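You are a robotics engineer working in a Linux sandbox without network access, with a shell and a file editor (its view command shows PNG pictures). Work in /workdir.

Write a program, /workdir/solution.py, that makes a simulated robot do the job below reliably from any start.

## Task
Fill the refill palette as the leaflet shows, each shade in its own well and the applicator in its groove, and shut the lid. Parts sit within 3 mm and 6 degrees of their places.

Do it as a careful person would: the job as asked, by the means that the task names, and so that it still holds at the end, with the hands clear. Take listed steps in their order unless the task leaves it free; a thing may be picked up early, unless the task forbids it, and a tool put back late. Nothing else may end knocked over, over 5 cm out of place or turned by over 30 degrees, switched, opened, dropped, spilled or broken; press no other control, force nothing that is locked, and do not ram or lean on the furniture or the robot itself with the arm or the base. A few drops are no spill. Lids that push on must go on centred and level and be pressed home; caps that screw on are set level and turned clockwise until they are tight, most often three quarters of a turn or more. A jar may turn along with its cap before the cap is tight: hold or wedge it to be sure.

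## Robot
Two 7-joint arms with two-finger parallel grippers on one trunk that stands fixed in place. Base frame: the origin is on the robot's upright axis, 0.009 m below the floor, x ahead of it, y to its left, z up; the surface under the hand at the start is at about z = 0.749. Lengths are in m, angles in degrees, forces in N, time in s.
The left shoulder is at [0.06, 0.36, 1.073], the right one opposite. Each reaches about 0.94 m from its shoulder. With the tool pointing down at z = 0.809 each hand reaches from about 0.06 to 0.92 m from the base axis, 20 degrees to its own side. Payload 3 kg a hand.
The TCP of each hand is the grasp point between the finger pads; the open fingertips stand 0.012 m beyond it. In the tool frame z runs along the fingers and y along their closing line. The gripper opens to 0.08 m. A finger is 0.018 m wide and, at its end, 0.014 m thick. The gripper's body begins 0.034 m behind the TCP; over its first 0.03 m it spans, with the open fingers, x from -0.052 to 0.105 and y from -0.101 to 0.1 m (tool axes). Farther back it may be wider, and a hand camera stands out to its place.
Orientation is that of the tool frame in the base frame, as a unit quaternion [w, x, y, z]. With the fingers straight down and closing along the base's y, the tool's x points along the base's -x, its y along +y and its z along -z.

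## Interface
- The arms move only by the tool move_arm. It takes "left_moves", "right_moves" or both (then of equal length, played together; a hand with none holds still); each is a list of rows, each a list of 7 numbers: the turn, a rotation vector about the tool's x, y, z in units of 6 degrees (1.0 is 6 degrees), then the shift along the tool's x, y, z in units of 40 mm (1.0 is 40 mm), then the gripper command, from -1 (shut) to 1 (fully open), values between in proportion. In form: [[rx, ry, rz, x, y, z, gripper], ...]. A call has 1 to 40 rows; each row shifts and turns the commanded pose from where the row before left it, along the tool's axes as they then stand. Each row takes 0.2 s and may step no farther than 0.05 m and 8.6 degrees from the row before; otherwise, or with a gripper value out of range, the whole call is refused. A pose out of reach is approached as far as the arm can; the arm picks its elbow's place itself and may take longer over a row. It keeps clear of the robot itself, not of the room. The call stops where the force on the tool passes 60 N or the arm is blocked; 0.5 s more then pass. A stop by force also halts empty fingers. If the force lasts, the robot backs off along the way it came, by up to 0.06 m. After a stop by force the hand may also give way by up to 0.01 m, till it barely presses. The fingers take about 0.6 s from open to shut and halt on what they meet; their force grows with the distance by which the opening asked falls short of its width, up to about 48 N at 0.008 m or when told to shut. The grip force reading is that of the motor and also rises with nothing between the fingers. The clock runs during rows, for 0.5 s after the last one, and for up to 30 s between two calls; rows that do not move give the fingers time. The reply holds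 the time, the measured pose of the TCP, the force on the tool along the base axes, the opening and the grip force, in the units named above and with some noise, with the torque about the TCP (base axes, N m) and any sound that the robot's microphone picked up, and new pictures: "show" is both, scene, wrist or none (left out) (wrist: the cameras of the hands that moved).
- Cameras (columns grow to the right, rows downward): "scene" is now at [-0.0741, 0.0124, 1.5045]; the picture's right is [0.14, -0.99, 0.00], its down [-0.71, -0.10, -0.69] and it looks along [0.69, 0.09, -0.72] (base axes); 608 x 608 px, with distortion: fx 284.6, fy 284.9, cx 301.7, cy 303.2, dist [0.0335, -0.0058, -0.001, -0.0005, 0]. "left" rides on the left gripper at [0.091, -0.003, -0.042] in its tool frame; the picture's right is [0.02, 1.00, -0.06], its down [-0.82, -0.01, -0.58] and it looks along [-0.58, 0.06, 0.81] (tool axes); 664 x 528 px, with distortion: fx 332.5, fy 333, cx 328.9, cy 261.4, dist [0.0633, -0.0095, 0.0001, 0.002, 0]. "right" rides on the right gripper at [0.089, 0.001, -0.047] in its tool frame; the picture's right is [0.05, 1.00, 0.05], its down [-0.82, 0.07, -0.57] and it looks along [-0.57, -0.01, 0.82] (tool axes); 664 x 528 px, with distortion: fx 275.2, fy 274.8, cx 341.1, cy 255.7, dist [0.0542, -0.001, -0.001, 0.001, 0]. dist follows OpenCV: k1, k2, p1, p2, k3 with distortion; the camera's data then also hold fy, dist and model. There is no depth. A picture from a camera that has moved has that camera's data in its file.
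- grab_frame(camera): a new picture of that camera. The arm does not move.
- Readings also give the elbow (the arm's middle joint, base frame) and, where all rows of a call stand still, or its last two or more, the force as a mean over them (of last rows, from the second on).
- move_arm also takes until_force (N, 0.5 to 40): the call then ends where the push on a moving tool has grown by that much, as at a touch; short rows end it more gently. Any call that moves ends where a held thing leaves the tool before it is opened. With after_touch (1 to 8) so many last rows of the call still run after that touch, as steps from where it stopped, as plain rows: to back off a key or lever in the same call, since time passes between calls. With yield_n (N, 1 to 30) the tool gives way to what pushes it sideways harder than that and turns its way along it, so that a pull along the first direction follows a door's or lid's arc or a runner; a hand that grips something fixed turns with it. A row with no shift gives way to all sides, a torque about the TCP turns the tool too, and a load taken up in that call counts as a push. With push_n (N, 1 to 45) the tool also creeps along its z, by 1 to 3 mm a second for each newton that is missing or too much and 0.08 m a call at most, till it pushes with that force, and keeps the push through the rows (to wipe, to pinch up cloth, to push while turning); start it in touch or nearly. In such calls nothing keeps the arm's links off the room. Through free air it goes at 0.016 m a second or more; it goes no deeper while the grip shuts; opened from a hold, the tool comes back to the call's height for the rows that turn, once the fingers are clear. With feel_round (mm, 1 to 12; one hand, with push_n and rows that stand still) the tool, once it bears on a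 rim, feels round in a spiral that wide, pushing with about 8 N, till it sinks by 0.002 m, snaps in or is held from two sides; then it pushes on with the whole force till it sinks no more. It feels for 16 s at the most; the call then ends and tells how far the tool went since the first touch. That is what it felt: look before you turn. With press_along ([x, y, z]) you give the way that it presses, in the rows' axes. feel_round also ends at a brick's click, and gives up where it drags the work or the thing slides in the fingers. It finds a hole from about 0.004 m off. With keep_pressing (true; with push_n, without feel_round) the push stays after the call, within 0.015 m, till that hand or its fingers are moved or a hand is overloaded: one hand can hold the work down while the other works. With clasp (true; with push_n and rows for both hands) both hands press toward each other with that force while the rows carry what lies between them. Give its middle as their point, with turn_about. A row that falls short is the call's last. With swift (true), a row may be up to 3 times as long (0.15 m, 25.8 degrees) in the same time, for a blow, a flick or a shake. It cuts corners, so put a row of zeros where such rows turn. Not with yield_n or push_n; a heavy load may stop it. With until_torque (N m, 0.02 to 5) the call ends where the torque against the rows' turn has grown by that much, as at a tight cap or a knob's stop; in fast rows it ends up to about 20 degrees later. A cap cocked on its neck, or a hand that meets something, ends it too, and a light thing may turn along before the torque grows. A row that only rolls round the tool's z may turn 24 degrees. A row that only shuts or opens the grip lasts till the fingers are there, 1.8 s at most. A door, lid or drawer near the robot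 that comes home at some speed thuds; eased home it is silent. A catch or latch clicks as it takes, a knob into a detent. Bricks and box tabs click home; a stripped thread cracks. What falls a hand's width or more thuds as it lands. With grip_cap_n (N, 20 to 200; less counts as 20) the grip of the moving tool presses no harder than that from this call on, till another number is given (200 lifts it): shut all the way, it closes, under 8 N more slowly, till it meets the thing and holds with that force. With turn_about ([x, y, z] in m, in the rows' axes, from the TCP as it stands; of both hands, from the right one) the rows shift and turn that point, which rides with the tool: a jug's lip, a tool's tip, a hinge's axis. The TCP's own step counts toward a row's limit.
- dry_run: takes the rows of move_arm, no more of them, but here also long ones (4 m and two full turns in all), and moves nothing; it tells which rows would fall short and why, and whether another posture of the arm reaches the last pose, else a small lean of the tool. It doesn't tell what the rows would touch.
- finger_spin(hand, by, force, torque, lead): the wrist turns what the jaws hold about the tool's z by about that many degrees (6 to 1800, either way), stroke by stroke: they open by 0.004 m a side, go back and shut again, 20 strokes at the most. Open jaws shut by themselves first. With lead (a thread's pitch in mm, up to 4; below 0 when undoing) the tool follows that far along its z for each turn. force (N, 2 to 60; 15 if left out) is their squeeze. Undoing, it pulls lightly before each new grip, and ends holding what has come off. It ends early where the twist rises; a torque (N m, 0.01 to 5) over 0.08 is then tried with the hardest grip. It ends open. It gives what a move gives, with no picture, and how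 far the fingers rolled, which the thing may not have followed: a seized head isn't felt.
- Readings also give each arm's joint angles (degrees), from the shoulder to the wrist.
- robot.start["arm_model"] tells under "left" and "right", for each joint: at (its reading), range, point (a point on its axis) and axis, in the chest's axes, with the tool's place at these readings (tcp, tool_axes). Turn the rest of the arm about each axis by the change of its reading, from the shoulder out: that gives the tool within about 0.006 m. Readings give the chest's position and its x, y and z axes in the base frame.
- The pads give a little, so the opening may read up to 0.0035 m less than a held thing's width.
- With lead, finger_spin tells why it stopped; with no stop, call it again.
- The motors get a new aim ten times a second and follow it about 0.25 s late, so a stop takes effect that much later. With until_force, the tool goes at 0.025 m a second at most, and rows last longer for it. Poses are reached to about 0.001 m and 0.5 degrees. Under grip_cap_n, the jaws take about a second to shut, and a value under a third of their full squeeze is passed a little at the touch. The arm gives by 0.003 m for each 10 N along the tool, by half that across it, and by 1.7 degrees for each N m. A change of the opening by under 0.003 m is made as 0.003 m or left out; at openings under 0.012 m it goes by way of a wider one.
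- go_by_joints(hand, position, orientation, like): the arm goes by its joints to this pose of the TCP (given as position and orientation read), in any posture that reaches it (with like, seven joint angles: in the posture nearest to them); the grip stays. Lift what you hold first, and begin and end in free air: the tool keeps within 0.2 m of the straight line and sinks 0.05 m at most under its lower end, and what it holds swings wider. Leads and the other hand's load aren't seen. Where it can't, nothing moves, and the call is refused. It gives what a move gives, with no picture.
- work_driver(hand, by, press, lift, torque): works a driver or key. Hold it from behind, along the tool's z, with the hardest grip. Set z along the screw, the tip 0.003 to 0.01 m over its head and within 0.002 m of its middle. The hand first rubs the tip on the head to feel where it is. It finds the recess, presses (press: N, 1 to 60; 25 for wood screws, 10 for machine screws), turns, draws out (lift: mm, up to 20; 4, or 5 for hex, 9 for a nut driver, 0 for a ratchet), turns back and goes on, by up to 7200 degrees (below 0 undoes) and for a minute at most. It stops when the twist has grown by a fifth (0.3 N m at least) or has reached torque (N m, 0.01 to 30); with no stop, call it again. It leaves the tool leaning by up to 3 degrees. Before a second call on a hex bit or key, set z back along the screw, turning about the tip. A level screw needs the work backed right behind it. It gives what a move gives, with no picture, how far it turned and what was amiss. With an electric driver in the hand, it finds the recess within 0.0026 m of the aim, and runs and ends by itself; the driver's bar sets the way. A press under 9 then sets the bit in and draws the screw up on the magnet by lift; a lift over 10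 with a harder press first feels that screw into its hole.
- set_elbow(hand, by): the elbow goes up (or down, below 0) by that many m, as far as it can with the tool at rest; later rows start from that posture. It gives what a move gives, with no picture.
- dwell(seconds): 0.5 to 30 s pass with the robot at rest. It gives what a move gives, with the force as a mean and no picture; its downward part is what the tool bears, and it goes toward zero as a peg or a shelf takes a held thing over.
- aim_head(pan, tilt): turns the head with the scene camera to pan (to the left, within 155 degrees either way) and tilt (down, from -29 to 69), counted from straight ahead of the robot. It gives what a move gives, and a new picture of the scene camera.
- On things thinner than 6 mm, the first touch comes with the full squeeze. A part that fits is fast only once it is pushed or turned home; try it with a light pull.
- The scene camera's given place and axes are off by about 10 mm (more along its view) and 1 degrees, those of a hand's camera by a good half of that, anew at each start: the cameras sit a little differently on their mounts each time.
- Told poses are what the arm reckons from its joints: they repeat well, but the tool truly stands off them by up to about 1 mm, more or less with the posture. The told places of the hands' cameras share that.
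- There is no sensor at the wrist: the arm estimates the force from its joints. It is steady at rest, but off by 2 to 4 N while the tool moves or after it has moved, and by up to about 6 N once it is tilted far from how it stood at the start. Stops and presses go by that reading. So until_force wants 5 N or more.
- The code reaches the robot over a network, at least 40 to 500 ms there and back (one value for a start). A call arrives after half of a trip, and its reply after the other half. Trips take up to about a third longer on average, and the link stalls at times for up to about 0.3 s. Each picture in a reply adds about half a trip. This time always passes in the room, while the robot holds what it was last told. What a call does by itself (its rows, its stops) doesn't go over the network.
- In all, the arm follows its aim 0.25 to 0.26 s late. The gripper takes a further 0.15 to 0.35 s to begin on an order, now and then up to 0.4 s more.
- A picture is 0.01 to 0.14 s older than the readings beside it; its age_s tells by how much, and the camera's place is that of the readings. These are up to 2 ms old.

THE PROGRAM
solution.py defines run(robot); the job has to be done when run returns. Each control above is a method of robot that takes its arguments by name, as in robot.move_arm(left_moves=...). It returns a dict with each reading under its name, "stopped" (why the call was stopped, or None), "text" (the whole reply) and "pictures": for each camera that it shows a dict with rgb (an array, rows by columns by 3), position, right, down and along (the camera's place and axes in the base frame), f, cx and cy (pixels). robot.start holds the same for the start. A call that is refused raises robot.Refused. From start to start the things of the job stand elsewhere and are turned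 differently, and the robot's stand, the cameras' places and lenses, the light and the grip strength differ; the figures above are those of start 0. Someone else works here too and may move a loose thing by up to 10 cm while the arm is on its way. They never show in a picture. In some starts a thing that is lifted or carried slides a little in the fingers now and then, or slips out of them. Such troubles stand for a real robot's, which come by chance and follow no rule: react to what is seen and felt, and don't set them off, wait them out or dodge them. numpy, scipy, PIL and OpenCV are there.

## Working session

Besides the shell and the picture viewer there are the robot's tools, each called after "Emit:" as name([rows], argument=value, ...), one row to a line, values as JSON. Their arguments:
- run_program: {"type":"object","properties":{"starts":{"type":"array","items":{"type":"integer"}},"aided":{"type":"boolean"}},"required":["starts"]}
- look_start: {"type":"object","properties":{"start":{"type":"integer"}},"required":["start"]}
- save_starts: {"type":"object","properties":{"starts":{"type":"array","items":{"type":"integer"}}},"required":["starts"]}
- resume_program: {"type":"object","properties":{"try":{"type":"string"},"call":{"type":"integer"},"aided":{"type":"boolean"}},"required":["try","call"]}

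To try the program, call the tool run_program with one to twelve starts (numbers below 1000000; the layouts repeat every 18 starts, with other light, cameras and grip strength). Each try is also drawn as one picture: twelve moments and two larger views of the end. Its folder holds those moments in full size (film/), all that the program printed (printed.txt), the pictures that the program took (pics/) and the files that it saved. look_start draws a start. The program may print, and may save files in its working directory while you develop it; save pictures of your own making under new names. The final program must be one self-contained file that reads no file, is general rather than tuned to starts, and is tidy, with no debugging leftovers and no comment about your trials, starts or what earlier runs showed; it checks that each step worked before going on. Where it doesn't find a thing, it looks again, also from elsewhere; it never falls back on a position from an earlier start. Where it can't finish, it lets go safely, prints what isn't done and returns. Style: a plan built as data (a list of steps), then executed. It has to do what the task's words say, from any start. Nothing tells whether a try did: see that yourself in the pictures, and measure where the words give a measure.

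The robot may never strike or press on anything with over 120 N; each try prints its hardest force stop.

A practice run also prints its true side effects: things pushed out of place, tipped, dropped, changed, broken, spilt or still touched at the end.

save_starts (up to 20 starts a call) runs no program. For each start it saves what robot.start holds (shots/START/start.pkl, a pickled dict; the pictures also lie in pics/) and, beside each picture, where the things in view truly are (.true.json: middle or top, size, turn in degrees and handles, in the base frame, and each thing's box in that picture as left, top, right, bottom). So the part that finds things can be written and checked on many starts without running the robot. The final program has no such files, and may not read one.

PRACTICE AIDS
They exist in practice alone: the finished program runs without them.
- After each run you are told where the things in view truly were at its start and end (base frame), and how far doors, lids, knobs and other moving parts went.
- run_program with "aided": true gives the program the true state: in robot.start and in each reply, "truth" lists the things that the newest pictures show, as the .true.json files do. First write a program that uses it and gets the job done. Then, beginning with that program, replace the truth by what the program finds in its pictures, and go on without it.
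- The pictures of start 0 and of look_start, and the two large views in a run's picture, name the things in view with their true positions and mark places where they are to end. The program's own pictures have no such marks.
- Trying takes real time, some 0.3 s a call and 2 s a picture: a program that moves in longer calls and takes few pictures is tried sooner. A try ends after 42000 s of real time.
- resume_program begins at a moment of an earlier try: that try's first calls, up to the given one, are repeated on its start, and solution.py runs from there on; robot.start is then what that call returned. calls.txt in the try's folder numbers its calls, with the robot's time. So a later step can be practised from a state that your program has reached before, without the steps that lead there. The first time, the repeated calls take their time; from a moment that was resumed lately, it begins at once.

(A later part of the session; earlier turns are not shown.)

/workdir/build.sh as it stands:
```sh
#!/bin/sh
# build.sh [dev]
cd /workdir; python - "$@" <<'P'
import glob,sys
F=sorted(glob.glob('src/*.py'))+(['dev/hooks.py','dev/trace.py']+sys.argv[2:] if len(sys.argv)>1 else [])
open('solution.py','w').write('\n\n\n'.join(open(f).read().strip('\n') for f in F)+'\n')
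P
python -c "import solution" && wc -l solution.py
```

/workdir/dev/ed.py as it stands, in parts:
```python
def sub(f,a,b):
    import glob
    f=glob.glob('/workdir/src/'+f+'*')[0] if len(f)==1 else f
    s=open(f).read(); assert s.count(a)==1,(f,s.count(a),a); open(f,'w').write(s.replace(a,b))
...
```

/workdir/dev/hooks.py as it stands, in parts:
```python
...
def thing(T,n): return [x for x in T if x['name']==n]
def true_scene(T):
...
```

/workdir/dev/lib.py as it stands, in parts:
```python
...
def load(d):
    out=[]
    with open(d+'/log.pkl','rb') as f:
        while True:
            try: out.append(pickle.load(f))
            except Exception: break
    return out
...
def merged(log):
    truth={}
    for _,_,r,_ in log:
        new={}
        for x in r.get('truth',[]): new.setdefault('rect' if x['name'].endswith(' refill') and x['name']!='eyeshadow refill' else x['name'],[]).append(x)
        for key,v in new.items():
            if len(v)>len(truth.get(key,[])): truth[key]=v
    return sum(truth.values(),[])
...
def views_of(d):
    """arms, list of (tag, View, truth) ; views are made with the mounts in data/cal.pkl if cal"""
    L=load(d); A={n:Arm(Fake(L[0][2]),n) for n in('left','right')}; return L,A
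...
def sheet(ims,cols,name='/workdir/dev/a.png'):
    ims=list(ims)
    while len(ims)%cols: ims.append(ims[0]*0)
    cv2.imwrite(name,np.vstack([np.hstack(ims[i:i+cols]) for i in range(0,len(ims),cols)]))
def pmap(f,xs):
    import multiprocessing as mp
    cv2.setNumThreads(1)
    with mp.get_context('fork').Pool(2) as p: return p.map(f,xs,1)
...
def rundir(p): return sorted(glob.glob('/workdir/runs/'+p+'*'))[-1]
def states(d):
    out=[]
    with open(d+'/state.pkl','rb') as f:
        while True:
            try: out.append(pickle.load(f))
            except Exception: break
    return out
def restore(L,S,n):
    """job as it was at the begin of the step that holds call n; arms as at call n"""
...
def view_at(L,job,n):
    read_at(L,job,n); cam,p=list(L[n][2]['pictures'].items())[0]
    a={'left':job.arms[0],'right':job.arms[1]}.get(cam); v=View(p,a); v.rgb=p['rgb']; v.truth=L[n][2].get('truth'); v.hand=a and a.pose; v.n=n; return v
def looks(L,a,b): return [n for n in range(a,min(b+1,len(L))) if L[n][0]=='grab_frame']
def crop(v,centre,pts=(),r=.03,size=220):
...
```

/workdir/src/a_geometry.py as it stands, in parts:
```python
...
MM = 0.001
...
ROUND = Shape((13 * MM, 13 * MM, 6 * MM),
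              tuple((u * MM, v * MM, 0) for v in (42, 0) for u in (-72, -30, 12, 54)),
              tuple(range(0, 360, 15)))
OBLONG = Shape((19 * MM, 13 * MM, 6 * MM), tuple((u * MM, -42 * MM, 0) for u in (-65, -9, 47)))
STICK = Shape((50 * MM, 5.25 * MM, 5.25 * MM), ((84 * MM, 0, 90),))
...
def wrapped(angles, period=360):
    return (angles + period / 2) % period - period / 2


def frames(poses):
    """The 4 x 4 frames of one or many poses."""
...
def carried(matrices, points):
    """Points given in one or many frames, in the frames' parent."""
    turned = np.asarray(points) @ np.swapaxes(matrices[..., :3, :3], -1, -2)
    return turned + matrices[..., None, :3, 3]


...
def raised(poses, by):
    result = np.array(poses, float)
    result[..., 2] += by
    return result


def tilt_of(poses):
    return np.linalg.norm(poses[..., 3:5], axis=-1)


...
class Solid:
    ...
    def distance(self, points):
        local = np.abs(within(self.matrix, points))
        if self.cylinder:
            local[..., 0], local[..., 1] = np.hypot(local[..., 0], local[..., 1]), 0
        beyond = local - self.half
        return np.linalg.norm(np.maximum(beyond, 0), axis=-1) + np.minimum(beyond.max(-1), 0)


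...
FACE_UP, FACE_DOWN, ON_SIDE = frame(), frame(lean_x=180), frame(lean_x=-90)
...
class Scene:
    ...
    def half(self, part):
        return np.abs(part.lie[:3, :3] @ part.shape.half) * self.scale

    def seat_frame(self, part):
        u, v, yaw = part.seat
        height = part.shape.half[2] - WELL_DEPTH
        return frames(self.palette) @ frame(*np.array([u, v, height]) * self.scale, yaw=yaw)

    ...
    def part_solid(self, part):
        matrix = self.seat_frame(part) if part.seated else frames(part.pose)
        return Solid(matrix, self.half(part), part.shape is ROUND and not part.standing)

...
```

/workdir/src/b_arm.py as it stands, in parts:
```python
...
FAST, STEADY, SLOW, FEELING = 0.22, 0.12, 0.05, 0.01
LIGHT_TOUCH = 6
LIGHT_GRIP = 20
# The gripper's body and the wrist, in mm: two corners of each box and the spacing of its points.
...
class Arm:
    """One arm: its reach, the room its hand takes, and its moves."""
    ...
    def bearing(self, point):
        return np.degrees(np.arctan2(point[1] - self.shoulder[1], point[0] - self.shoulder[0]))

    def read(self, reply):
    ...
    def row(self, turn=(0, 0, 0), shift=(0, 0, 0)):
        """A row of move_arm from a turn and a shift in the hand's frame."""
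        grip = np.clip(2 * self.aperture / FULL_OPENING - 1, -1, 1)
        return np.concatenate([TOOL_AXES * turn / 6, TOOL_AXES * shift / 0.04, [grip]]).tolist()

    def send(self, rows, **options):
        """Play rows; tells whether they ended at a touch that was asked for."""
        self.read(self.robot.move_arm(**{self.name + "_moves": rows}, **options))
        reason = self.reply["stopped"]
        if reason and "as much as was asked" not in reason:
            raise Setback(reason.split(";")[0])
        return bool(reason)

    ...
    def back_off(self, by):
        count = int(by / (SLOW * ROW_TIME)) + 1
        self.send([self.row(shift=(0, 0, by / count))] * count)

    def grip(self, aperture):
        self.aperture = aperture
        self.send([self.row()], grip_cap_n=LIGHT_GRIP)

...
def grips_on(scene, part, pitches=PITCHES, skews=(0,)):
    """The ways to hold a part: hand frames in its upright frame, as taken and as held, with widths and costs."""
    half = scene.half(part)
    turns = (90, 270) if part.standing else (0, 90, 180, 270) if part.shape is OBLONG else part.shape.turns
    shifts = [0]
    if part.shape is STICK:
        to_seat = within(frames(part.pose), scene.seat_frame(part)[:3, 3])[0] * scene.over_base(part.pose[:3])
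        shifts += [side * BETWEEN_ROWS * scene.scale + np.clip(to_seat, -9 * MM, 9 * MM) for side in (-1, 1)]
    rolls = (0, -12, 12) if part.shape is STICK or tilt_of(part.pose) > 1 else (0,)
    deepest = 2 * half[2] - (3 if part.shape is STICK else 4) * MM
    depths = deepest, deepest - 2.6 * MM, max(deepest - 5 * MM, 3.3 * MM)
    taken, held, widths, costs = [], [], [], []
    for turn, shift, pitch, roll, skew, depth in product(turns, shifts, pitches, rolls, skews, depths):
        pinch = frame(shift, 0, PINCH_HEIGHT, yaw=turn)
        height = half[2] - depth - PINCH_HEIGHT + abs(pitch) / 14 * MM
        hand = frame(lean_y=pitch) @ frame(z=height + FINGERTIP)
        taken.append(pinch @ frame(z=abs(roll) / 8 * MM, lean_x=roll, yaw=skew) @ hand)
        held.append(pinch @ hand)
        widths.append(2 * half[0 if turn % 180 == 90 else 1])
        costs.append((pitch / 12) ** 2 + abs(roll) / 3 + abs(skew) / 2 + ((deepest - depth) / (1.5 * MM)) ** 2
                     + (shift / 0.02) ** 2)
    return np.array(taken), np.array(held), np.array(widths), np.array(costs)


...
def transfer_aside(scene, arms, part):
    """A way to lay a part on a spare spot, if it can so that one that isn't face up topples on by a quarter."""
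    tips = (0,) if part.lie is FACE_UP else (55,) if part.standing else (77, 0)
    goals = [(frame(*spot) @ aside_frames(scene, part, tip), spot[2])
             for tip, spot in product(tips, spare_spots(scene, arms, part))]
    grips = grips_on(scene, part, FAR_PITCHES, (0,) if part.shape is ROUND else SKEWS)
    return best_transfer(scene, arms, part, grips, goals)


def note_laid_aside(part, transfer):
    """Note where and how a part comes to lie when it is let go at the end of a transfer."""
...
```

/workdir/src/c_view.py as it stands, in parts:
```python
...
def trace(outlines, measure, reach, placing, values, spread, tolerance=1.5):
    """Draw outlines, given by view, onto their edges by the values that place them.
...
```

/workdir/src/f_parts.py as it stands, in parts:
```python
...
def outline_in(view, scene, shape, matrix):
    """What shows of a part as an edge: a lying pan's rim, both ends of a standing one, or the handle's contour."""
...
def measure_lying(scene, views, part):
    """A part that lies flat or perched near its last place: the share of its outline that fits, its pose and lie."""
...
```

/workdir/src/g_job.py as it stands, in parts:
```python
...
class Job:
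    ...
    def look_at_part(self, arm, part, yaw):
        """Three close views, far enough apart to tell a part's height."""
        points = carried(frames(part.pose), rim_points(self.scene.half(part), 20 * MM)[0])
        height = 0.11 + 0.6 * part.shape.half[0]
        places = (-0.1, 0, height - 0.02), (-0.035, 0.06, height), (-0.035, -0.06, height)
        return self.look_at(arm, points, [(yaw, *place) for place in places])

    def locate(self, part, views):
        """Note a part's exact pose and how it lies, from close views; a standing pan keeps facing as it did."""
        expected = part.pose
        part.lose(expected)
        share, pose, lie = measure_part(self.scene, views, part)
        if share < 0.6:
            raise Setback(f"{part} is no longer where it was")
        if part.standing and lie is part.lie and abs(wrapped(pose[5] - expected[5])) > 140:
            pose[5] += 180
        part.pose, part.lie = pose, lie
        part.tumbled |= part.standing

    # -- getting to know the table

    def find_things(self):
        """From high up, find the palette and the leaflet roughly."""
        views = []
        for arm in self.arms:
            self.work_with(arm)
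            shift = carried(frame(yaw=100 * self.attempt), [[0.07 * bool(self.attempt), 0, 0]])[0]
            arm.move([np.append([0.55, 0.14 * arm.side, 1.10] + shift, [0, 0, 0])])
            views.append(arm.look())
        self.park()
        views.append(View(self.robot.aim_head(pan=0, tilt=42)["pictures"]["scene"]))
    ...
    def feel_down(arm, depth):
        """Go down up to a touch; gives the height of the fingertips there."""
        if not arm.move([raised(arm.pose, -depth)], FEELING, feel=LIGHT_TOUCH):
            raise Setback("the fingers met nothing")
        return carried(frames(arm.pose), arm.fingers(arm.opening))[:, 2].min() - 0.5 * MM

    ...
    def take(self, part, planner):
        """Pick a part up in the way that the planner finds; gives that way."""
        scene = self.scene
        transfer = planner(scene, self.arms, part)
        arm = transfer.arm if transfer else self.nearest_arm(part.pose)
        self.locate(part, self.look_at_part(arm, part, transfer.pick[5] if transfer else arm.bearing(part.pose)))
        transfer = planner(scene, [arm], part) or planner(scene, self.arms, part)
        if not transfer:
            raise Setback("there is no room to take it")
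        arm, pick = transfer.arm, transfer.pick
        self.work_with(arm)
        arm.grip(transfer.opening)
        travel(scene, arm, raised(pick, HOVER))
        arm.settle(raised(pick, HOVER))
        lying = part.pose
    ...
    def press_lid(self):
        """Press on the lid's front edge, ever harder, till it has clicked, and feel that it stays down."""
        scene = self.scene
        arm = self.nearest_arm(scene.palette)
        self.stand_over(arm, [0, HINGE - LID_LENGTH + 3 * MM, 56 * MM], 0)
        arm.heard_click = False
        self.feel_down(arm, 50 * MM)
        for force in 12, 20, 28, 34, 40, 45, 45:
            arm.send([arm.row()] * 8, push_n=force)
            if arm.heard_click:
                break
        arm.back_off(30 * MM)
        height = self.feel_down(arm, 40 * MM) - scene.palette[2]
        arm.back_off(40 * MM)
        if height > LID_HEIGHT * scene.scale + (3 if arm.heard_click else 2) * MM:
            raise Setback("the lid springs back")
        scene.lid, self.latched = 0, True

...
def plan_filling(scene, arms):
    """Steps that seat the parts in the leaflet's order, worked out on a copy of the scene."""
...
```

Emit:
resume_program(try="040_start171", call=118, aided=true)

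```text
start 171: the program ran to its end; ended at 248 s after 20 calls; force stops 0; side effects: none; picture: runs/043_start171/film.png
truly, at the start (base frame, m): refill palette middle [0.585, 0.05, 0.751], turned -72.0 degrees; eyeshadow refill middle [0.634, -0.123, 0.757], turned -168.0 degrees; eyeshadow refill middle [0.722, -0.128, 0.757], turned 44.0 degrees; eyeshadow refill middle [0.786, -0.193, 0.757], turned 154.0 degrees; eyeshadow refill middle [0.566, -0.164, 0.757], turned -66.0 degrees; eyeshadow refill middle [0.619, 0.208, 0.757], turned 117.0 degrees; eyeshadow refill middle [0.507, 0.285, 0.757], turned 100.0 degrees; eyeshadow refill middle [0.515, 0.203, 0.757], turned -66.0 degrees; eyeshadow refill middle [0.726, 0.262, 0.757], turned 79.0 degrees; bronzer refill middle [0.575, 0.276, 0.757], turned -97.0 degrees; blush refill middle [0.726, 0.296, 0.757], turned -161.0 degrees; highlighter refill middle [0.767, -0.05, 0.751], turned 74.0 degrees; applicator middle [0.749, -0.182, 0.756], turned -154.0 degrees; shade board middle [0.614, 0.251, 0.748], turned -97.0 degrees; shade board middle [0.686, -0.154, 0.748], turned -84.0 degrees; refill palette lid middle [0.703, 0.088, 0.793], turned to 140.0 degrees (shut 0.0, open 140.0)
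truly, at the end (base frame, m): refill palette middle [0.585, 0.049, 0.751], turned -72.0 degrees; eyeshadow refill middle [0.634, -0.123, 0.757], turned -168.0 degrees; eyeshadow refill middle [0.722, -0.128, 0.757], turned 44.0 degrees; eyeshadow refill middle [0.786, -0.193, 0.757], turned 154.0 degrees; eyeshadow refill middle [0.566, -0.164, 0.757], turned -66.0 degrees; eyeshadow refill middle [0.619, 0.208, 0.757], turned 117.0 degrees; eyeshadow refill middle [0.576, 0.076, 0.756], turned 103.0 degrees; eyeshadow refill middle [0.515, 0.203, 0.757], turned -66.0 degrees; eyeshadow refill middle [0.726, 0.262, 0.757], turned 79.0 degrees; bronzer refill middle [0.575, 0.276, 0.757], turned -97.0 degrees; blush refill middle [0.726, 0.296, 0.757], turned -161.0 degrees; highlighter refill middle [0.767, -0.05, 0.751], turned 74.0 degrees; applicator middle [0.749, -0.182, 0.756], turned -154.0 degrees; shade board middle [0.614, 0.251, 0.748], turned -97.0 degrees; refill palette lid middle [0.703, 0.088, 0.793], turned to 140.0 degrees (shut 0.0, open 140.0); palette leaflet middle [0.905, 0.187, 0.878], turned -82.0 degrees
truly, parts that move: refill palette lid turns from 0 (shut) to 140 (open) degrees: 140 at the start, 140 to 140 on the way, 140 at the end
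[ 7.257e+02  2.608e+02  8.020e+02  2.000e-01 -0.000e+00 -1.197e+02] 38.0 [-1.5, 0.7, -0.5] [('eye', [0.726, 0.262, 0.757], 0), ('blu', [0.726, 0.296, 0.757], 0)]
[ 7.258e+02  2.605e+02  7.883e+02  2.000e-01 -0.000e+00 -1.197e+02] 38.0 [-0.7, 0.3, 1.2] [('eye', [0.726, 0.262, 0.757], 0), ('blu', [0.726, 0.296, 0.757], 0)]
[ 7.259e+02  2.610e+02  7.841e+02  2.000e-01 -0.000e+00 -1.197e+02] 38.0 [-0.7, 0.1, -0.1] [('eye', [0.726, 0.262, 0.757], 0), ('blu', [0.726, 0.296, 0.757], 0)]
[ 7.260e+02  2.608e+02  7.803e+02  2.000e-01 -0.000e+00 -1.197e+02] 38.0 [-1.1, 0.7, 0.2] [('eye', [0.726, 0.262, 0.757], 0), ('blu', [0.726, 0.296, 0.757], 0)]
[ 7.257e+02  2.608e+02  7.760e+02  2.000e-01 -0.000e+00 -1.197e+02] 38.0 [-1.3, 0.1, -0.5] [('eye', [0.726, 0.262, 0.757], 0), ('blu', [0.726, 0.296, 0.757], 0)]
[ 7.261e+02  2.607e+02  7.743e+02  2.000e-01 -0.000e+00 -1.197e+02] 38.0 [-1.5, -0.4, 3.5] [('eye', [0.726, 0.262, 0.757], 0), ('blu', [0.726, 0.296, 0.757], 3)]
[ 7.263e+02  2.608e+02  7.776e+02  2.000e-01 -0.000e+00 -1.197e+02] 38.0 [-1.1, -0.1, -1.4] [('eye', [0.726, 0.262, 0.757], 0), ('blu', [0.726, 0.296, 0.757], 0)]
[ 7.260e+02  2.608e+02  7.821e+02  2.000e-01 -0.000e+00 -1.197e+02] 38.0 [-1.1, 0.4, -0.6] [('eye', [0.726, 0.262, 0.757], 0), ('blu', [0.726, 0.296, 0.757], 0)]
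[ 7.259e+02  2.604e+02  7.875e+02  2.000e-01 -0.000e+00 -1.197e+02] 38.0 [-0.9, 0.8, -0.4] [('eye', [0.726, 0.262, 0.757], 0), ('blu', [0.726, 0.296, 0.757], 0)]
[ 7.253e+02  2.612e+02  8.072e+02  2.000e-01 -0.000e+00 -1.197e+02] 38.0 [-1.4, 0.3, -1.1] [('eye', [0.726, 0.262, 0.757], 0), ('blu', [0.726, 0.296, 0.757], 0)]
```

```bash
cd /workdir; sed -n '/^def measure_part/,/^def shift_seen/p' src/f_parts.py; grep -n "^def " src/f_parts.py; cat dev/ed.py; sed -n '/^def fit_part/,/^def /p' src/f_parts.py
```

```text
def measure_part(scene, views, part):
    """From close views: the share of a part's outline that fits, its exact pose, and how it lies."""
    lying = measure_lying(scene, views, part)
    if part.shape is STICK or lying[0] > 0.85:
        return lying
    return max(lying, measure_standing(scene, views, part), key=lambda option: option[0])


@dataclass
class Sighting:
    """Something with the outline of a part: how well that matches, its colour, and how it stands out."""
    shape: Shape
    pose: np.ndarray
    match: float
    colour: np.ndarray
    contrast: float

    def doubt(self, part):
        """Below 1 where this can be the part."""
        if self.shape is not part.shape or np.isnan(self.colour).any():
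            return 9
        return np.linalg.norm([colour_gap(self.colour, part.colour) / 0.55, max(0.75 - self.match, 0) / 0.55,
                               max(0.15 - self.contrast, 0) / 0.1])


def edge_field(scene, views, grid):
    """The direction of colour edges on a level grid, as a doubled angle, where the views agree on it."""
    total, weights = np.zeros((*grid.shape[:2], 2), np.float32), np.full(grid.shape[:2], 1e-3, np.float32)
    for view in views:
        dy, dx = np.gradient(blurred(view.colours(grid), 0.6), axis=(0, 1))
        xx, yy, xy = (dx * dx).sum(-1), (dy * dy).sum(-1), (dx * dy).sum(-1)
        away = view.camera[:3, 3] - grid
        weight = np.isfinite(xx + yy) * np.minimum(away[..., 2] / np.linalg.norm(away, axis=-1) ** 3, 15)
        total += np.nan_to_num(np.stack([xx - yy, 2 * xy], -1) * (weight / (xx + yy + 0.003))[..., None])
        weights += weight
    return cv2.GaussianBlur(total / weights[..., None], (0, 0), 0.7)


def search_parts(scene, views, area):
    """Sightings of whatever has the outline of a part in an area."""
    step, reach = 1.5 * MM, 27
    grids = [plane_grid(area[0] - reach * step, area[1] + reach * step, scene.palette[2] + layers * BOARD, step)
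             for layers in (0, 1, 2)]
    fields = [edge_field(scene, views, grid) for grid in grids]
    grids = np.array(grids)[:, reach:-reach, reach:-reach]
    on_sheet = within(scene.leaflet, grids)
    possible = (on_sheet[..., 2] > 0) | (np.abs(on_sheet[..., 0]) > LEAFLET_HALF[0] * scene.leaflet_scale)
    possible[0] &= ~scene.over_base(grids[0], 3 * MM)
    sightings = []
    for shape, yaw_step in (ROUND, 180), (OBLONG, 10), (STICK, 4):
        points, outward = face_outline(scene, shape)
        best, layer, yaws = np.zeros((3, *possible[0].shape))
        for yaw in range(0, 180, yaw_step):
            cells = np.rint(carried(frame(yaw=yaw), points)[:, :2] / step).astype(int) + reach
            doubled = 2 * (np.arctan2(outward[:, 1], outward[:, 0]) + np.radians(yaw))
            template = np.zeros((2 * reach + 1, 2 * reach + 1, 2), np.float32)
            np.add.at(template, (cells[:, 1], cells[:, 0]), np.column_stack([np.cos(doubled), np.sin(doubled)]))
            for index, field in enumerate(fields):
                scores = cv2.matchTemplate(field, template, cv2.TM_CCORR) * possible[index] / len(points)
                better = scores > best
                best[better], layer[better], yaws[better] = scores[better], index, yaw
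        peaks = np.argwhere((best == cv2.dilate(best, np.ones((13, 13)))) & (best > 0.2))
        for row, column in sorted(peaks, key=lambda peak: -best[tuple(peak)])[:30]:
            top = grids[int(layer[row, column]), row, column]
            pose = raised([*top, 0, 0, yaws[row, column]], -ROUND.half[2] * scene.scale)
            nearest = sorted([view for view in views if np.isfinite(view.colours(top[None])).all()] or views,
                             key=lambda view: np.linalg.norm(view.camera[:3, 3] - top))[:4]
            colour, contrast = face_colours(scene, nearest, shape, frames(pose))
            sightings.append(Sighting(shape, pose, best[row, column], colour, contrast))
    return sightings


def identify(scene, sightings, most_doubt):
    """Give the parts whose pose is not known the sightings that suit them best."""
    lost = [part for part in scene.parts if part.pose is None]
    known = [part for part in scene.parts if part.pose is not None]
    fresh = [sighting for sighting in sightings
             if not any(scene.part_solid(part).distance(sighting.pose[:3]) < 0
                        and colour_gap(sighting.colour, part.colour) < 0.4 for part in known)]
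    doubts = np.full((len(lost), len(fresh) + len(lost)), most_doubt)
    for (row, part), (column, sighting) in product(enumerate(lost), enumerate(fresh)):
        doubts[row, column] = sighting.doubt(part)
    for row, column in zip(*linear_sum_assignment(doubts)):
        if doubts[row, column] < most_doubt:
            lost[row].pose, lost[row].lie = fresh[column].pose, FACE_UP


def shift_seen(scene, views, part, matrix):
14:def real_colour(drawn):
19:def face_outline(scene, shape):
26:def outline_in(view, scene, shape, matrix):
39:def handle_contour(scene, matrix, eye):
53:def face_colours(scene, views, shape, matrix):
69:def fit_part(scene, views, shape, matrix, spread, lie=FACE_UP):
79:def rim_shine(scene, views, part, matrix):
94:def measure_lying(scene, views, part):
115:def measure_standing(scene, views, part):
143:def measure_part(scene, views, part):
168:def edge_field(scene, views, grid):
181:def search_parts(scene, views, area):
215:def identify(scene, sightings, most_doubt):
230:def shift_seen(scene, views, part, matrix):
240:def lies_in_seat(scene, views, part):
def sub(f,a,b):
    import glob
    f=glob.glob('/workdir/src/'+f+'*')[0] if len(f)==1 else f
    s=open(f).read(); assert s.count(a)==1,(f,s.count(a),a); open(f,'w').write(s.replace(a,b))
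def between(f,a,b,new):
    import glob
    f=glob.glob('/workdir/src/'+f+'*')[0] if len(f)==1 else f
    s=open(f).read(); assert s.count(a)==1,(f,s.count(a),a); i=s.index(a); j=s.index(b,i+1) if b else len(s); open(f,'w').write(s[:i]+new+s[j:])
def fit_part(scene, views, shape, matrix, spread, lie=FACE_UP):
    """A part's upright frame, drawn onto its edges by moves along and about its axes, and the share that fits."""
    spread = np.multiply(spread, [1, 1, 1, shape is not STICK, 1, shape is not ROUND or lie is not FACE_UP])
    outlines = {view: outline_in(view, scene, shape, matrix @ lie) for view in views}
    measure, reach = (rise_in_light, 5 * MM) if shape is STICK else (first_change, 3.5 * MM)
    change, share, _ = trace(outlines, measure, reach, lambda trial: matrix @ frames(trial) @ lie,
                             np.zeros(6), spread, tolerance=2)
    return matrix @ frames(change), share


def rim_shine(scene, views, part, matrix):
```

```bash
cd /workdir; sed -n 94,141p src/f_parts.py; sed -n 80,100p dev/lib.py | cut -c1-220; ls -d runs/*/state.pkl | cut -d/ -f2 | tr '\n' ' '
```

```text
def measure_lying(scene, views, part):
    """A part that lies flat or perched near its last place: the share of its outline that fits, its pose and lie."""
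    shape, place = part.shape, part.last_place[:2]
    sightings = search_parts(scene, views, (place - 18 * MM, place + 18 * MM))
    sighting = min(sightings, key=lambda option: option.doubt(part), default=None)
    if not sighting or sighting.doubt(part) > 1.4:
        return 0, None, FACE_UP
    sight = np.mean([view.camera[:3, 3] for view in views], 0) - sighting.pose[:3]
    heights = scene.table + shape.half[2] * scene.scale + np.arange(4) * BOARD

    def level_fits(pose):
        guesses = [frame(*pose[:3] + sight / sight[2] * (height - pose[2]), yaw=pose[5]) for height in heights]
        return [fit_part(scene, views, shape, guess, LEVEL_SPREAD) for guess in guesses]

    free, share = best_fit(fit_part(scene, views, shape, level, FREE_SPREAD) for level, _ in level_fits(sighting.pose))
    level, level_share = best_fit(level_fits(poses_of(free)))
    perched = level_share < share - 0.1 and tilt_of(poses_of(free)) > 0.75 * np.degrees(BOARD / (2 * shape.half[0]))
    face_down = part.tumbled and shape is not STICK and rim_shine(scene, views, part, free) < LEAST_SHINE
    return share, poses_of(free if perched else level), FACE_DOWN if face_down else FACE_UP


def measure_standing(scene, views, part):
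    """A pan that stands on its edge near its last place: the share of its outline that fits, its pose and lie."""
    shape = part.shape
    offsets = np.vstack([plane_grid((-0.018, -0.018), (0.019, 0.019), layers * BOARD, 2 * MM).reshape(-1, 3)
                         for layers in range(3)])
    options = []
    for lie, yaw in product((ON_SIDE,) if shape is ROUND else (ON_SIDE, ON_END), range(0, 180, 10)):
        upright = frame(*part.last_place[:2], scene.table + scene.half(replace(part, lie=lie))[2], yaw=yaw)
        scores, gaps = 0, []
        for view in views:
            outline = outline_in(view, scene, shape, upright @ lie)
            step = view.across(upright @ lie, outline)[1] * 1.3 * MM / view.pixel_size(upright)
            pixels = view.project(carried(upright @ lie, outline[0]) + offsets[:, None])
            change = colour_gap(sampled(view.colour, pixels + step), sampled(view.colour, pixels - step))
            scores += np.nan_to_num(np.tanh(change / 0.15)).mean(1)
            gaps.append(colour_gap(view.colours(upright[:3, 3] + offsets) - view.arm.white, part.colour))
        scores *= known_median(np.array(gaps)) < COLOUR_PLAY
        options.append((scores.max(), frame(*offsets[scores.argmax()]) @ upright, lie))
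    options.sort(key=lambda option: -option[0])
    fits = [(*fit_part(scene, views, shape, upright, STANDING_SPREAD, lie), lie)
            for score, upright, lie in options[:4] if score]
    if not fits:
        return 0, None, FACE_UP
    upright, share, lie = best_fit(fits)
    upright = max(upright, upright @ frame(yaw=180), key=lambda way: rim_shine(scene, views, part, way @ lie))
    return share, poses_of(upright), lie

    read_at(L,job,n); cam,p=list(L[n][2]['pictures'].items())[0]
    a={'left':job.arms[0],'right':job.arms[1]}.get(cam); v=View(p,a); v.rgb=p['rgb']; v.truth=L[n][2].get('truth'); v.hand=a and a.pose; v.n=n; return v
def looks(L,a,b): return [n for n in range(a,min(b+1,len(L))) if L[n][0]=='grab_frame']
def crop(v,centre,pts=(),r=.03,size=220):
    c=v.project(np.array([centre]))[0]; k=size/(2*r*v.focal[0]/np.linalg.norm(centre-v.camera[:3,3]))
    if not np.isfinite(c).all(): return np.zeros((size,size,3),np.uint8)
    M=np.array([[k,0,size/2-k*c[0]],[0,k,size/2-k*c[1]]]); im=cv2.warpAffine(v.rgb[...,::-1],M,(size,size),flags=cv2.INTER_CUBIC)
    im=np.clip(im*(230/max(np.percentile(im,99.5),60)),0,255).astype(np.uint8)
    for P,col in zip(pts,[(0,255,0),(0,0,255),(255,255,0)]):
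        for q in (v.project(P) if P.shape[-1]==3 else P):
            if np.isfinite(q).all(): cv2.circle(im,tuple(np.rint(M@[*q,1]).astype(int)),0,col,-1)
    cv2.putText(im,str(getattr(v,'n','')),(2,10),0,.35,(0,255,255))
    return im
def offline(run,ref):
    """arms from a logged run of the same start, and a function that gives the views of an unlogged run"""
    import json
    with open(rundir(ref)+'/log.pkl','rb') as f: st=pickle.load(f)[2]
    A={n:Arm(Fake(st),n) for n in('left','right')}
    def V(n):
        f=glob.glob(rundir(run)+'/pics/%03d_*.png'%n)[0]; p=json.load(open(f[:-3]+'json')); p['rgb']=cv2.imread(f)[...,::-1]
        a=A.get(f.split('_')[-1][:-4])
013_start6 014_start6 015_start0 015_start1 015_start2 015_start3 016_start0 016_start2 016_start4 016_start5 018_start7 018_start9 019_start10 019_start6 020_start21 020_start29 020_start30 020_start31 020_start32 020_start35 021_start26 021_start28 021_start30 021_start31 021_start33 021_start34 022_start19 022_start25 022_start27 022_start34 023_start20 023_start24 023_start34 025_start102 025_start106 025_start108 025_start109 029_start109 031_start110 031_start111 031_start112 031_start113 031_start114 031_start115 031_start116 031_start117 031_start120 031_start124 035_start154 039_start115 039_start120 039_start144 039_start154 039_start24 039_start34 
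```

```bash
cd /workdir; python - <<'E'
exec(open('dev/ed.py').read())
sub('g','''        part.tumbled |= part.standing

''','''        part.tumbled |= part.standing

    def locate_neighbours(self, part, views):
        """Note the exact poses of the parts that lie so close to a part that they may be in the fingers' way."""
        scene = self.scene
        for other in scene.parts:
            loose = other is not part and other.pose is not None and not other.seated and not other.standing
            if loose and scene.part_solid(other).distance(part.pose[:3]) < 45 * MM:
                share, pose, _ = measure_lying(scene, views, replace(other, last_place=other.pose[:3]))
                if share > 0.75:
                    other.pose = pose

''')
sub('g','''        self.locate(part, self.look_at_part(arm, part, transfer.pick[5] if transfer else arm.bearing(part.pose)))
''','''        views = self.look_at_part(arm, part, transfer.pick[5] if transfer else arm.bearing(part.pose))
        self.locate(part, views)
        self.locate_neighbours(part, views)
''')
sub('g','''        for force in 12, 20, 28, 34, 40, 45, 45:
            arm.send([arm.row()] * 8, push_n=force)
            if arm.heard_click:
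                break
        arm.back_off(30 * MM)
''','''        arm.press_home()
''')
sub('b','''    def grip(self, aperture):
''','''    def press_home(self):
        """Press ahead in small steps, to just past a click or up to the hardest push, and come away again."""
        depth, enough = 0, False
        while not enough:
            enough = self.heard_click
            self.send([self.row(shift=(0, 0, -PRESS_STEP))])
            depth += PRESS_STEP
            enough |= depth > 40 * MM or np.linalg.norm(self.reply[self.name + "_contact_force"]) > HARDEST_PUSH
        self.back_off(depth + 25 * MM)

    def grip(self, aperture):
''')
sub('b','LIGHT_TOUCH = 6\n','PRESS_STEP = 1.5 * MM\nLIGHT_TOUCH, HARDEST_PUSH = 6, 50\n')
sub('b','''    turns = (90, 270) if part.standing else (0, 90, 180, 270) if part.shape is OBLONG else part.shape.turns
''','''    turns = (0, 90, 180, 270) if part.standing or part.shape is OBLONG else part.shape.turns
''')
sub('b','''        widths.append(2 * half[0 if turn % 180 == 90 else 1])
        costs.append((pitch / 12) ** 2 + abs(roll) / 3 + abs(skew) / 2 + ((deepest - depth) / (1.5 * MM)) ** 2
                     + (shift / 0.02) ** 2)
''','''        widths.append(2 * half[0 if turn % 180 == 90 else 1])
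        by_its_faces = part.standing and turn % 180 == 0
        costs.append((pitch / 12) ** 2 + abs(roll) / 3 + abs(skew) / 2 + ((deepest - depth) / (1.5 * MM)) ** 2
                     + (shift / 0.02) ** 2 + 15 * by_its_faces)
''')
sub('b','(55,) if part.standing','(55, 0) if part.standing')
E
cat > dev/t52.py <<'E'
exec(open('/workdir/dev/lib.py').read())
import time
def err(T,pose,shape):
    T=[x for x in T if (x['name']=='eyeshadow refill' if shape is ROUND else x['name']=='applicator' if shape is STICK else x['name'].endswith(' refill') and x['name'][0]!='e')]
    if not T: return np.full(4,np.nan)
    x=min(T,key=lambda x:np.linalg.norm(x['centre']-pose[:3])); e=(pose[:3]-x['centre'])*1e3
    return np.abs([np.hypot(*e[:2]),e[2],0 if shape is ROUND else wrapped(pose[5]-x['yaw']-90*(shape is STICK),180),tilt_of(pose)-x['tilt']])
def one(d):
    d=rundir(d); L=load(d); S=states(d); out=[]
    for s in S:
        if not s['step'].startswith('seat'): continue
        job=restore(L,S,s['n']+1); part=[p for p in job.scene.parts if s['step']=='seat '+p.name]
        if not part: continue
        part=part[0]; V=[view_at(L,job,n) for n in looks(L,s['n']+1,s['n']+25)[:3]]; T=sum([v.truth for v in V],[])
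        old={p:p.pose for p in job.scene.parts}; t=time.process_time()
        near=[p for p in job.scene.parts if p is not part and not p.seated and job.scene.part_solid(p).distance(part.pose[:3])<.045]
        job.locate_neighbours(part,V); t=time.process_time()-t
        for p in near: out.append([p.pose is not old[p],t/len(near),*err(T,old[p],p.shape),*err(T,p.pose,p.shape)])
    return out
R=np.array(sum(pmap(one,['039_start115','039_start120','039_start144','039_start154','039_start24','039_start34','031_start110','031_start111','031_start112','031_start113','031_start116','031_start117']),[]))
np.set_printoptions(precision=1,suppress=True,linewidth=200)
print(len(R),R[:,0].mean()); print(np.nanmean(R,0)); print(np.nanpercentile(R,90,axis=0)); print(np.nanmax(R,0))
E
time python dev/t52.py
```

```text
32 0.96875
[1.  1.7 1.6 1.9 1.4 0.2 1.  0.6 0.3 0.2]
[1.  1.9 2.5 5.8 4.  0.  1.8 0.9 0.6 0. ]
[1.  2.1 4.5 6.2 6.  6.  2.8 4.4 2.4 6. ]
real	0m33.287s
user	1m0.200s
sys	0m1.776s
```

```bash
cd /workdir; cat > dev/t53.py <<'E'
exec(open('/workdir/dev/lib.py').read())
import time
np.set_printoptions(precision=3,suppress=True,linewidth=200)
def one(yaw):
    L,A=views_of('data/c9'); sc=true_scene(merged(L)); del L; arms=list(A.values()); sc.lid=140; out=[]
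    for p in sc.parts[:11]:
        if p is not sc.parts[9]: sc.free_spots.append(raised(p.pose[:3],-.006)); p.seated=True
    b=sc.parts[9]; out.append(b.pose.copy()); b.pose=np.array([.727,.292,b.pose[2]+.0065,0,0,yaw]); b.lie=ON_SIDE
    t=time.process_time(); out.append([str(s) for s in plan_filling(sc,arms)]); out.append(time.process_time()-t)
    for i in range(2):
        t=transfer_aside(sc,arms,b); out.append(t and (t.arm.name,round(t.cost),t.pick,t.place,t.width))
        if t: note_laid_aside(b,t); out.append(b.pose)
    return out
for r in pmap(one,[19,-161]): print(*r,sep='\n')
E
python dev/t53.py; cat dev/inject3.py | head -40
```

```text
[   0.726    0.296    0.757    0.       0.    -161.   ]
['make room for lid', 'set aside blush1', 'seat blush1', 'seat appli0', 'check filling', 'swing lid 10', 'press lid']
4.67469288
('left', 17, array([  0.726,   0.294,   0.769, -27.988, -15.514, -61.   ]), array([  0.517,   0.2  ,   0.767,  19.919,  11.5  , -60.   ]), np.float64(0.03596428571428571))
[ 0.515  0.203  0.763  0.     0.    30.   ]
('right', 0, array([ 0.515,  0.203,  0.773,  0.   ,  0.   , 30.   ]), array([ 0.515,  0.203,  0.767,  0.   ,  0.   , 30.   ]), np.float64(0.02460714285714286))
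[ 0.515  0.203  0.757  0.     0.    30.   ]
[   0.726    0.296    0.757    0.       0.    -161.   ]
['make room for lid', 'set aside blush1', 'set aside blush1', 'seat blush1', 'seat appli0', 'check filling', 'swing lid 10', 'press lid']
8.344328866
('left', 15, array([ 0.727,  0.292,  0.767,  0.   ,  0.   , 19.   ]), array([ 0.515,  0.203,  0.767,  0.   ,  0.   , -0.   ]), np.float64(0.011357142857142863))
[  0.515   0.203   0.763   0.      0.    180.   ]
('right', 6, array([ 0.515,  0.202,  0.768, 20.   , -0.   , 90.   ]), array([  0.512,   0.205,   0.767, -17.5  , -30.311, 150.   ]), np.float64(0.03596428571428571))
[   0.515    0.203    0.763    0.       0.    -120.   ]
# let every part fall once on its way
_dropped=set(); _rng=np.random.default_rng(5); _travel=travel
def travel(scene,arm,goal):
    if not arm.load or arm.load.name in _dropped: return _travel(scene,arm,goal)
    _dropped.add(arm.load.name)
    way=[arm.pose,*route(scene,arm,goal)]; legs=np.linalg.norm(np.diff(way,axis=0)[:,:3],axis=1)
    s=np.random.default_rng(int(abs(goal[0])*1e7)).uniform(.1,.98)*legs.sum(); i=int(np.searchsorted(np.cumsum(legs),s))
    for w in way[1:i+1]:
        if np.abs(w-arm.pose).max()>.0025: arm.move([w],STEADY)
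    end=way[i]+(way[i+1]-way[i])*(s-legs[:i].sum())/legs[i]
    M=frames(np.vstack([arm.pose,stepped([arm.pose,end],STEADY*ROW_TIME,8)]))
    rows=[arm.row(Rotation.from_matrix(m[:3,:3]).as_rotvec(degrees=True),m[:3,3]) for m in np.linalg.inv(M[:-1])@M[1:]]
    arm.aperture=arm.opening+.008
    for r in rows[-3:]: r[6]=arm.row()[6]
    arm.send(rows); raise Setback('dropped')
```

```bash
cd /workdir; cat > dev/inject4.py <<'E'
_identify=identify
def identify(scene,s,m):
    _identify(scene,s,m)
    for p in scene.parts:
        if p.pose is not None and np.linalg.norm(p.pose[:2]-scene.seat_frame(p)[:2,3])<.006: p.seated=True
_ph=Arm.press_home
def _press(self):
    send=self.send; F=[]
    def s(*a,**k): r=send(*a,**k); F.append((round(self.reply[self.name+'_contact_force'][2]),'c'*self.heard_click)); return r
    self.send=s
    try:
        _ph(self); self.heard_click=False; Job.feel_down(self,.04); _ph(self); self.heard_click=True
    finally: del self.send; print(' '.join('%d%s'%f for f in F))
Arm.press_home=_press
E
./build.sh dev dev/inject4.py
```

```text
2087 solution.py
```

Emit:
resume_program(try="040_start171", call=518, aided=true)

```text
start 171: the program crashed; ended at 942 s after 0 calls; force stops 0; side effects: none; picture: runs/044_start171/film.png
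truly, at the start (base frame, m): refill palette middle [0.585, 0.05, 0.751], turned -72.0 degrees; eyeshadow refill middle [0.634, -0.123, 0.757], turned -168.0 degrees; eyeshadow refill middle [0.722, -0.128, 0.757], turned 44.0 degrees; eyeshadow refill middle [0.786, -0.193, 0.757], turned 154.0 degrees; eyeshadow refill middle [0.566, -0.164, 0.757], turned -66.0 degrees; eyeshadow refill middle [0.619, 0.208, 0.757], turned 117.0 degrees; eyeshadow refill middle [0.507, 0.285, 0.757], turned 100.0 degrees; eyeshadow refill middle [0.515, 0.203, 0.757], turned -66.0 degrees; eyeshadow refill middle [0.726, 0.262, 0.757], turned 79.0 degrees; bronzer refill middle [0.575, 0.276, 0.757], turned -97.0 degrees; blush refill middle [0.726, 0.296, 0.757], turned -161.0 degrees; highlighter refill middle [0.767, -0.05, 0.751], turned 74.0 degrees; applicator middle [0.749, -0.182, 0.756], turned -154.0 degrees; shade board middle [0.614, 0.251, 0.748], turned -97.0 degrees; shade board middle [0.686, -0.154, 0.748], turned -84.0 degrees; refill palette lid middle [0.703, 0.088, 0.793], turned to 140.0 degrees (shut 0.0, open 140.0)
truly, at the end (base frame, m): refill palette middle [0.585, 0.055, 0.751], turned -72.0 degrees; eyeshadow refill middle [0.603, 0.131, 0.756], turned 164.0 degrees; eyeshadow refill middle [0.614, 0.094, 0.756], turned 38.0 degrees; eyeshadow refill middle [0.627, 0.056, 0.756], turned 170.0 degrees; eyeshadow refill middle [0.639, 0.018, 0.756], turned -63.0 degrees; eyeshadow refill middle [0.565, 0.119, 0.756], turned 121.0 degrees; eyeshadow refill middle [0.577, 0.081, 0.756], turned 102.0 degrees; eyeshadow refill middle [0.589, 0.044, 0.756], turned -61.0 degrees; eyeshadow refill middle [0.601, 0.006, 0.756], turned 84.0 degrees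; bronzer refill middle [0.529, 0.102, 0.756], turned -73.0 degrees; blush refill middle [0.727, 0.292, 0.763], turned -161.0 degrees; highlighter refill middle [0.561, 0.0, 0.756], turned 108.0 degrees; applicator middle [0.749, -0.182, 0.756], turned -154.0 degrees
truly, parts that move: refill palette lid turns from 0 (shut) to 140 (open) degrees: 140 at the start, 140 to 140 on the way, 140 at the end
Traceback (most recent call last):
  File "solution.py", line 2071, in run
    robot=_S['R']=Rec(robot); _run(robot); robot.grab_frame(camera='scene')
                              ~~~~^^^^^^^
  File "solution.py", line 1948, in run
    job = Job(robot)
  File "solution.py", line 1440, in __init__
    self.arms = [Arm(robot, "left"), Arm(robot, "right")]
                 ~~~^^^^^^^^^^^^^^^
  File "solution.py", line 302, in __init__
    self.camera = np.linalg.inv(frames(self.pose)) @ camera_frame(robot.start["pictures"][name])
                                                                  ~~~~~~~~~~~~~~~~~~~~~~~^^^^^^
KeyError: 'left'
```

```bash
cd /workdir; cat >> dev/inject4.py <<'E'
_run2=run
def run(robot):
    robot.start['pictures']={c:robot.grab_frame(camera=c)['pictures'][c] for c in('left','right')}
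    _run2(robot)
E
./build.sh dev dev/inject4.py
```

```text
2091 solution.py
```

Emit:
resume_program(try="040_start171", call=518, aided=true)

```text
start 171: the program ran to its end; ended at 3399 s after 1441 calls; force stops 0; side effects: none; picture: runs/045_start171/film.png
truly, at the start (base frame, m): refill palette middle [0.585, 0.05, 0.751], turned -72.0 degrees; eyeshadow refill middle [0.634, -0.123, 0.757], turned -168.0 degrees; eyeshadow refill middle [0.722, -0.128, 0.757], turned 44.0 degrees; eyeshadow refill middle [0.786, -0.193, 0.757], turned 154.0 degrees; eyeshadow refill middle [0.566, -0.164, 0.757], turned -66.0 degrees; eyeshadow refill middle [0.619, 0.208, 0.757], turned 117.0 degrees; eyeshadow refill middle [0.507, 0.285, 0.757], turned 100.0 degrees; eyeshadow refill middle [0.515, 0.203, 0.757], turned -66.0 degrees; eyeshadow refill middle [0.726, 0.262, 0.757], turned 79.0 degrees; bronzer refill middle [0.575, 0.276, 0.757], turned -97.0 degrees; blush refill middle [0.726, 0.296, 0.757], turned -161.0 degrees; highlighter refill middle [0.767, -0.05, 0.751], turned 74.0 degrees; applicator middle [0.749, -0.182, 0.756], turned -154.0 degrees; shade board middle [0.614, 0.251, 0.748], turned -97.0 degrees; shade board middle [0.686, -0.154, 0.748], turned -84.0 degrees; refill palette lid middle [0.703, 0.088, 0.793], turned to 140.0 degrees (shut 0.0, open 140.0)
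truly, at the end (base frame, m): refill palette middle [0.512, 0.038, 0.751], turned -75.0 degrees; eyeshadow refill middle [0.533, 0.113, 0.756], turned 161.0 degrees; eyeshadow refill middle [0.543, 0.075, 0.756], turned 36.0 degrees; eyeshadow refill middle [0.553, 0.037, 0.756], turned 167.0 degrees; eyeshadow refill middle [0.563, -0.002, 0.756], turned -64.0 degrees; eyeshadow refill middle [0.494, 0.104, 0.756], turned 118.0 degrees; eyeshadow refill middle [0.505, 0.065, 0.756], turned 100.0 degrees; eyeshadow refill middle [0.515, 0.027, 0.756], turned -63.0 degrees; eyeshadow refill middle [0.525, -0.012, 0.756], turned 83.0 degrees; bronzer refill middle [0.458, 0.087, 0.756], turned -75.0 degrees; blush refill middle [0.727, 0.292, 0.763], turned -161.0 degrees; highlighter refill middle [0.485, -0.016, 0.756], turned 105.0 degrees; applicator middle [0.749, -0.182, 0.756], turned -154.0 degrees
truly, parts that move: refill palette lid turns from 0 (shut) to 140 (open) degrees: 140 at the start, 49.7 to 140 on the way, 133.8 at the end
find parts: not found: oblong refill 2
find parts: not found: oblong refill 2
seat oblong refill 2: there is no room to take it
set aside oblong refill 2: it is no longer where it was
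find parts: not found: oblong refill 2
find parts: not found: oblong refill 2
seat oblong refill 2: there is no room to take it
set aside oblong refill 2: it is no longer where it was
find parts: not found: oblong refill 2
find parts: not found: oblong refill 2
seat oblong refill 2: there is no room to take it
set aside oblong refill 2: it is no longer where it was
find parts: not found: oblong refill 2
find parts: not found: oblong refill 2
seat oblong refill 2: there is no room to take it
set aside oblong refill 2: it is no longer where it was
find parts: not found: oblong refill 2
find parts: not found: oblong refill 2
seat oblong refill 2: there is no room to take it
set aside oblong refill 2: it is no longer where it was
find parts: not found: oblong refill 2
find parts: not found: oblong refill 2
seat oblong refill 2: there is no room to take it
set aside oblong refill 2: it is no longer where it was
find parts: not found: oblong refill 2
find parts: not found: oblong refill 2
seat oblong refill 2: there is no room to take it
set aside oblong refill 2: it is no longer where it was
find parts: not found: oblong refill 2
find parts: not found: oblong refill 2
seat oblong refill 2: there is no room to take it
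Not done: the lid is not shut; not seated: oblong refill 2, applicator.
```

```bash
cd /workdir; grep -n "measure\|shift" runs/045_start171/trace.txt | head -8 | cut -c1-200; sed -n '/^def shift_seen/,$p' src/f_parts.py; sed -n '/^def face_colours/,/^def fit_part/p' src/f_parts.py; grep "track" runs/045_start171/trace.txt | wc -l; cat > /tmp/q.py <<'E'
exec(open('/workdir/dev/lib.py').read())
d=rundir('045_start171'); L=[]
with open(d+'/log.pkl','rb') as f:
    for i in range(520): L.append(pickle.load(f))
S=states(d)
ns=[int(l[1:].split()[0]) for l in open(d+'/trace.txt') if 'shift' in l][:2]; ims=[]
for n in ns:
    job=restore(L,S,n); v=view_at(L,job,n); p=job.scene.parts[9]
    ims+=[cv2.resize(v.rgb[...,::-1],(330,330)),crop(v,p.pose[:3],[carried(frames(p.pose)@p.lie,outline_in(v,job.scene,p.shape,frames(p.pose)@p.lie)[0])],.04,330)]; print(v.hand.round(3))
sheet(ims,4)
last=None
for n,(name,k,r,tag) in enumerate(L):
    T=thing(r.get('truth',[]),'refill palette')
    if T and (last is None or np.abs(np.array(T[0]['centre'])-last).max()>.0025): last=np.array(T[0]['centre']); print(n,tag,last,end='; ')
E
python /tmp/q.py
```

```text
42:! 245 measure [ 726.3  291.7   17.7    0.     0.  -161.3] 0.84 side -0.09 0.73 [ -0.7  -0.3   4.9  -0.3 -90. ]
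47:! 252 measure [ 726.3  291.5   16.9    0.     0.  -160.9] 0.97 side -0.07 0.62 [ -0.7  -0.5   4.1   0.1 -90. ]
48:! 256 shift oblong refill 2 16.24 0.71 0.46
73:! 429 measure [ 726.   290.9   17.9    0.     0.  -161.2] 0.86 side -0.10 0.10 0.53 [ -1.   -1.1   5.1  -0.2 -90. ]
78:! 436 measure [ 727.3  292.    15.7    0.     0.  -161.5] 0.89 side -0.07 0.10 0.52 [  0.3   0.    2.9  -0.5 -90. ]
79:! 439 shift oblong refill 2 12.06 0.71 0.47
104:! 613 measure [ 726.4  291.8   17.5    0.     0.  -162. ] 0.89 side -0.01 -0.01 0.62 [ -0.6  -0.2   4.7  -1.  -90. ]
109:! 621 measure [ 726.7  291.2   18.1    0.     0.  -162. ] 0.88 side -0.03 0.10 [ -0.3  -0.8   5.3  -1.  -90. ]
def shift_seen(scene, views, part, matrix):
    """How far a part lies from where it should, by its farthest point; infinite if it isn't there."""
    found, share = fit_part(scene, views, part.shape, matrix, LEVEL_SPREAD, part.lie if part.standing else FACE_UP)
    colour, _ = face_colours(scene, views, part.shape, found)
    points = face_outline(scene, part.shape)[0]
    if share > 0.45 and (part.standing or colour_gap(colour, part.colour) < COLOUR_PLAY):
        return np.linalg.norm(carried(found, points) - carried(matrix, points), axis=1).max()
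    return np.inf


def lies_in_seat(scene, views, part):
    """Whether close views show a part face up in the middle of its seat and down on its floor."""
    seat = scene.seat_frame(part)
    found, share = fit_part(scene, views, part.shape, seat, FREE_SPREAD)
    colour, _ = face_colours(scene, views, part.shape, found)
    if part.tumbled and part.shape is not STICK and rim_shine(scene, views, part, found) < LEAST_SHINE / 3:
        return False
    off = np.linalg.norm(found[:3, 3] - seat[:3, 3])
    return share > 0.7 and off < 2.6 * MM and colour_gap(colour, part.colour) < COLOUR_PLAY
def face_colours(scene, views, shape, matrix):
    """The colour on top of a would-be part, and by how much it stands out; a handle needs white tips for that."""
    points, outward = face_outline(scene, shape)
    inside = carried(matrix, np.vstack([points * [0.3, 0.3, 1], points * [0.6, 0.6, 1]]))
    colour = known_median(np.vstack([view.colours(inside) - view.arm.white for view in views]))
    around = carried(matrix, points + outward * 6 * MM)
    gaps = np.array([colour_gap(view.colours(around), known_median(view.colours(inside))) for view in views])
    gaps = np.fmax.reduce(gaps)
    contrast = np.percentile(np.append(gaps[np.isfinite(gaps)], 0), 30)
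    if shape is STICK:
        tips = carried(matrix, np.array([[-1, 0, 0], [1, 0, 0]]) * TIP_DISTANCE * scene.scale)
        light = np.fmax.reduce([(view.colours(tips) - view.arm.white) @ WHITENESS for view in views])
        contrast *= not (light < colour @ WHITENESS / 2).any()
    return colour, contrast


def fit_part(scene, views, shape, matrix, spread, lie=FACE_UP):
40
[ 0.726  0.292  0.807  0.206  0.152 19.452]
[ 0.728  0.292  0.806  0.15  -0.208 18.416]
0  [0.585 0.055 0.751]; 134 find parts [0.578 0.052 0.751]; 320 find parts [0.564 0.048 0.751]; 503 find parts [0.553 0.048 0.751]; 
```

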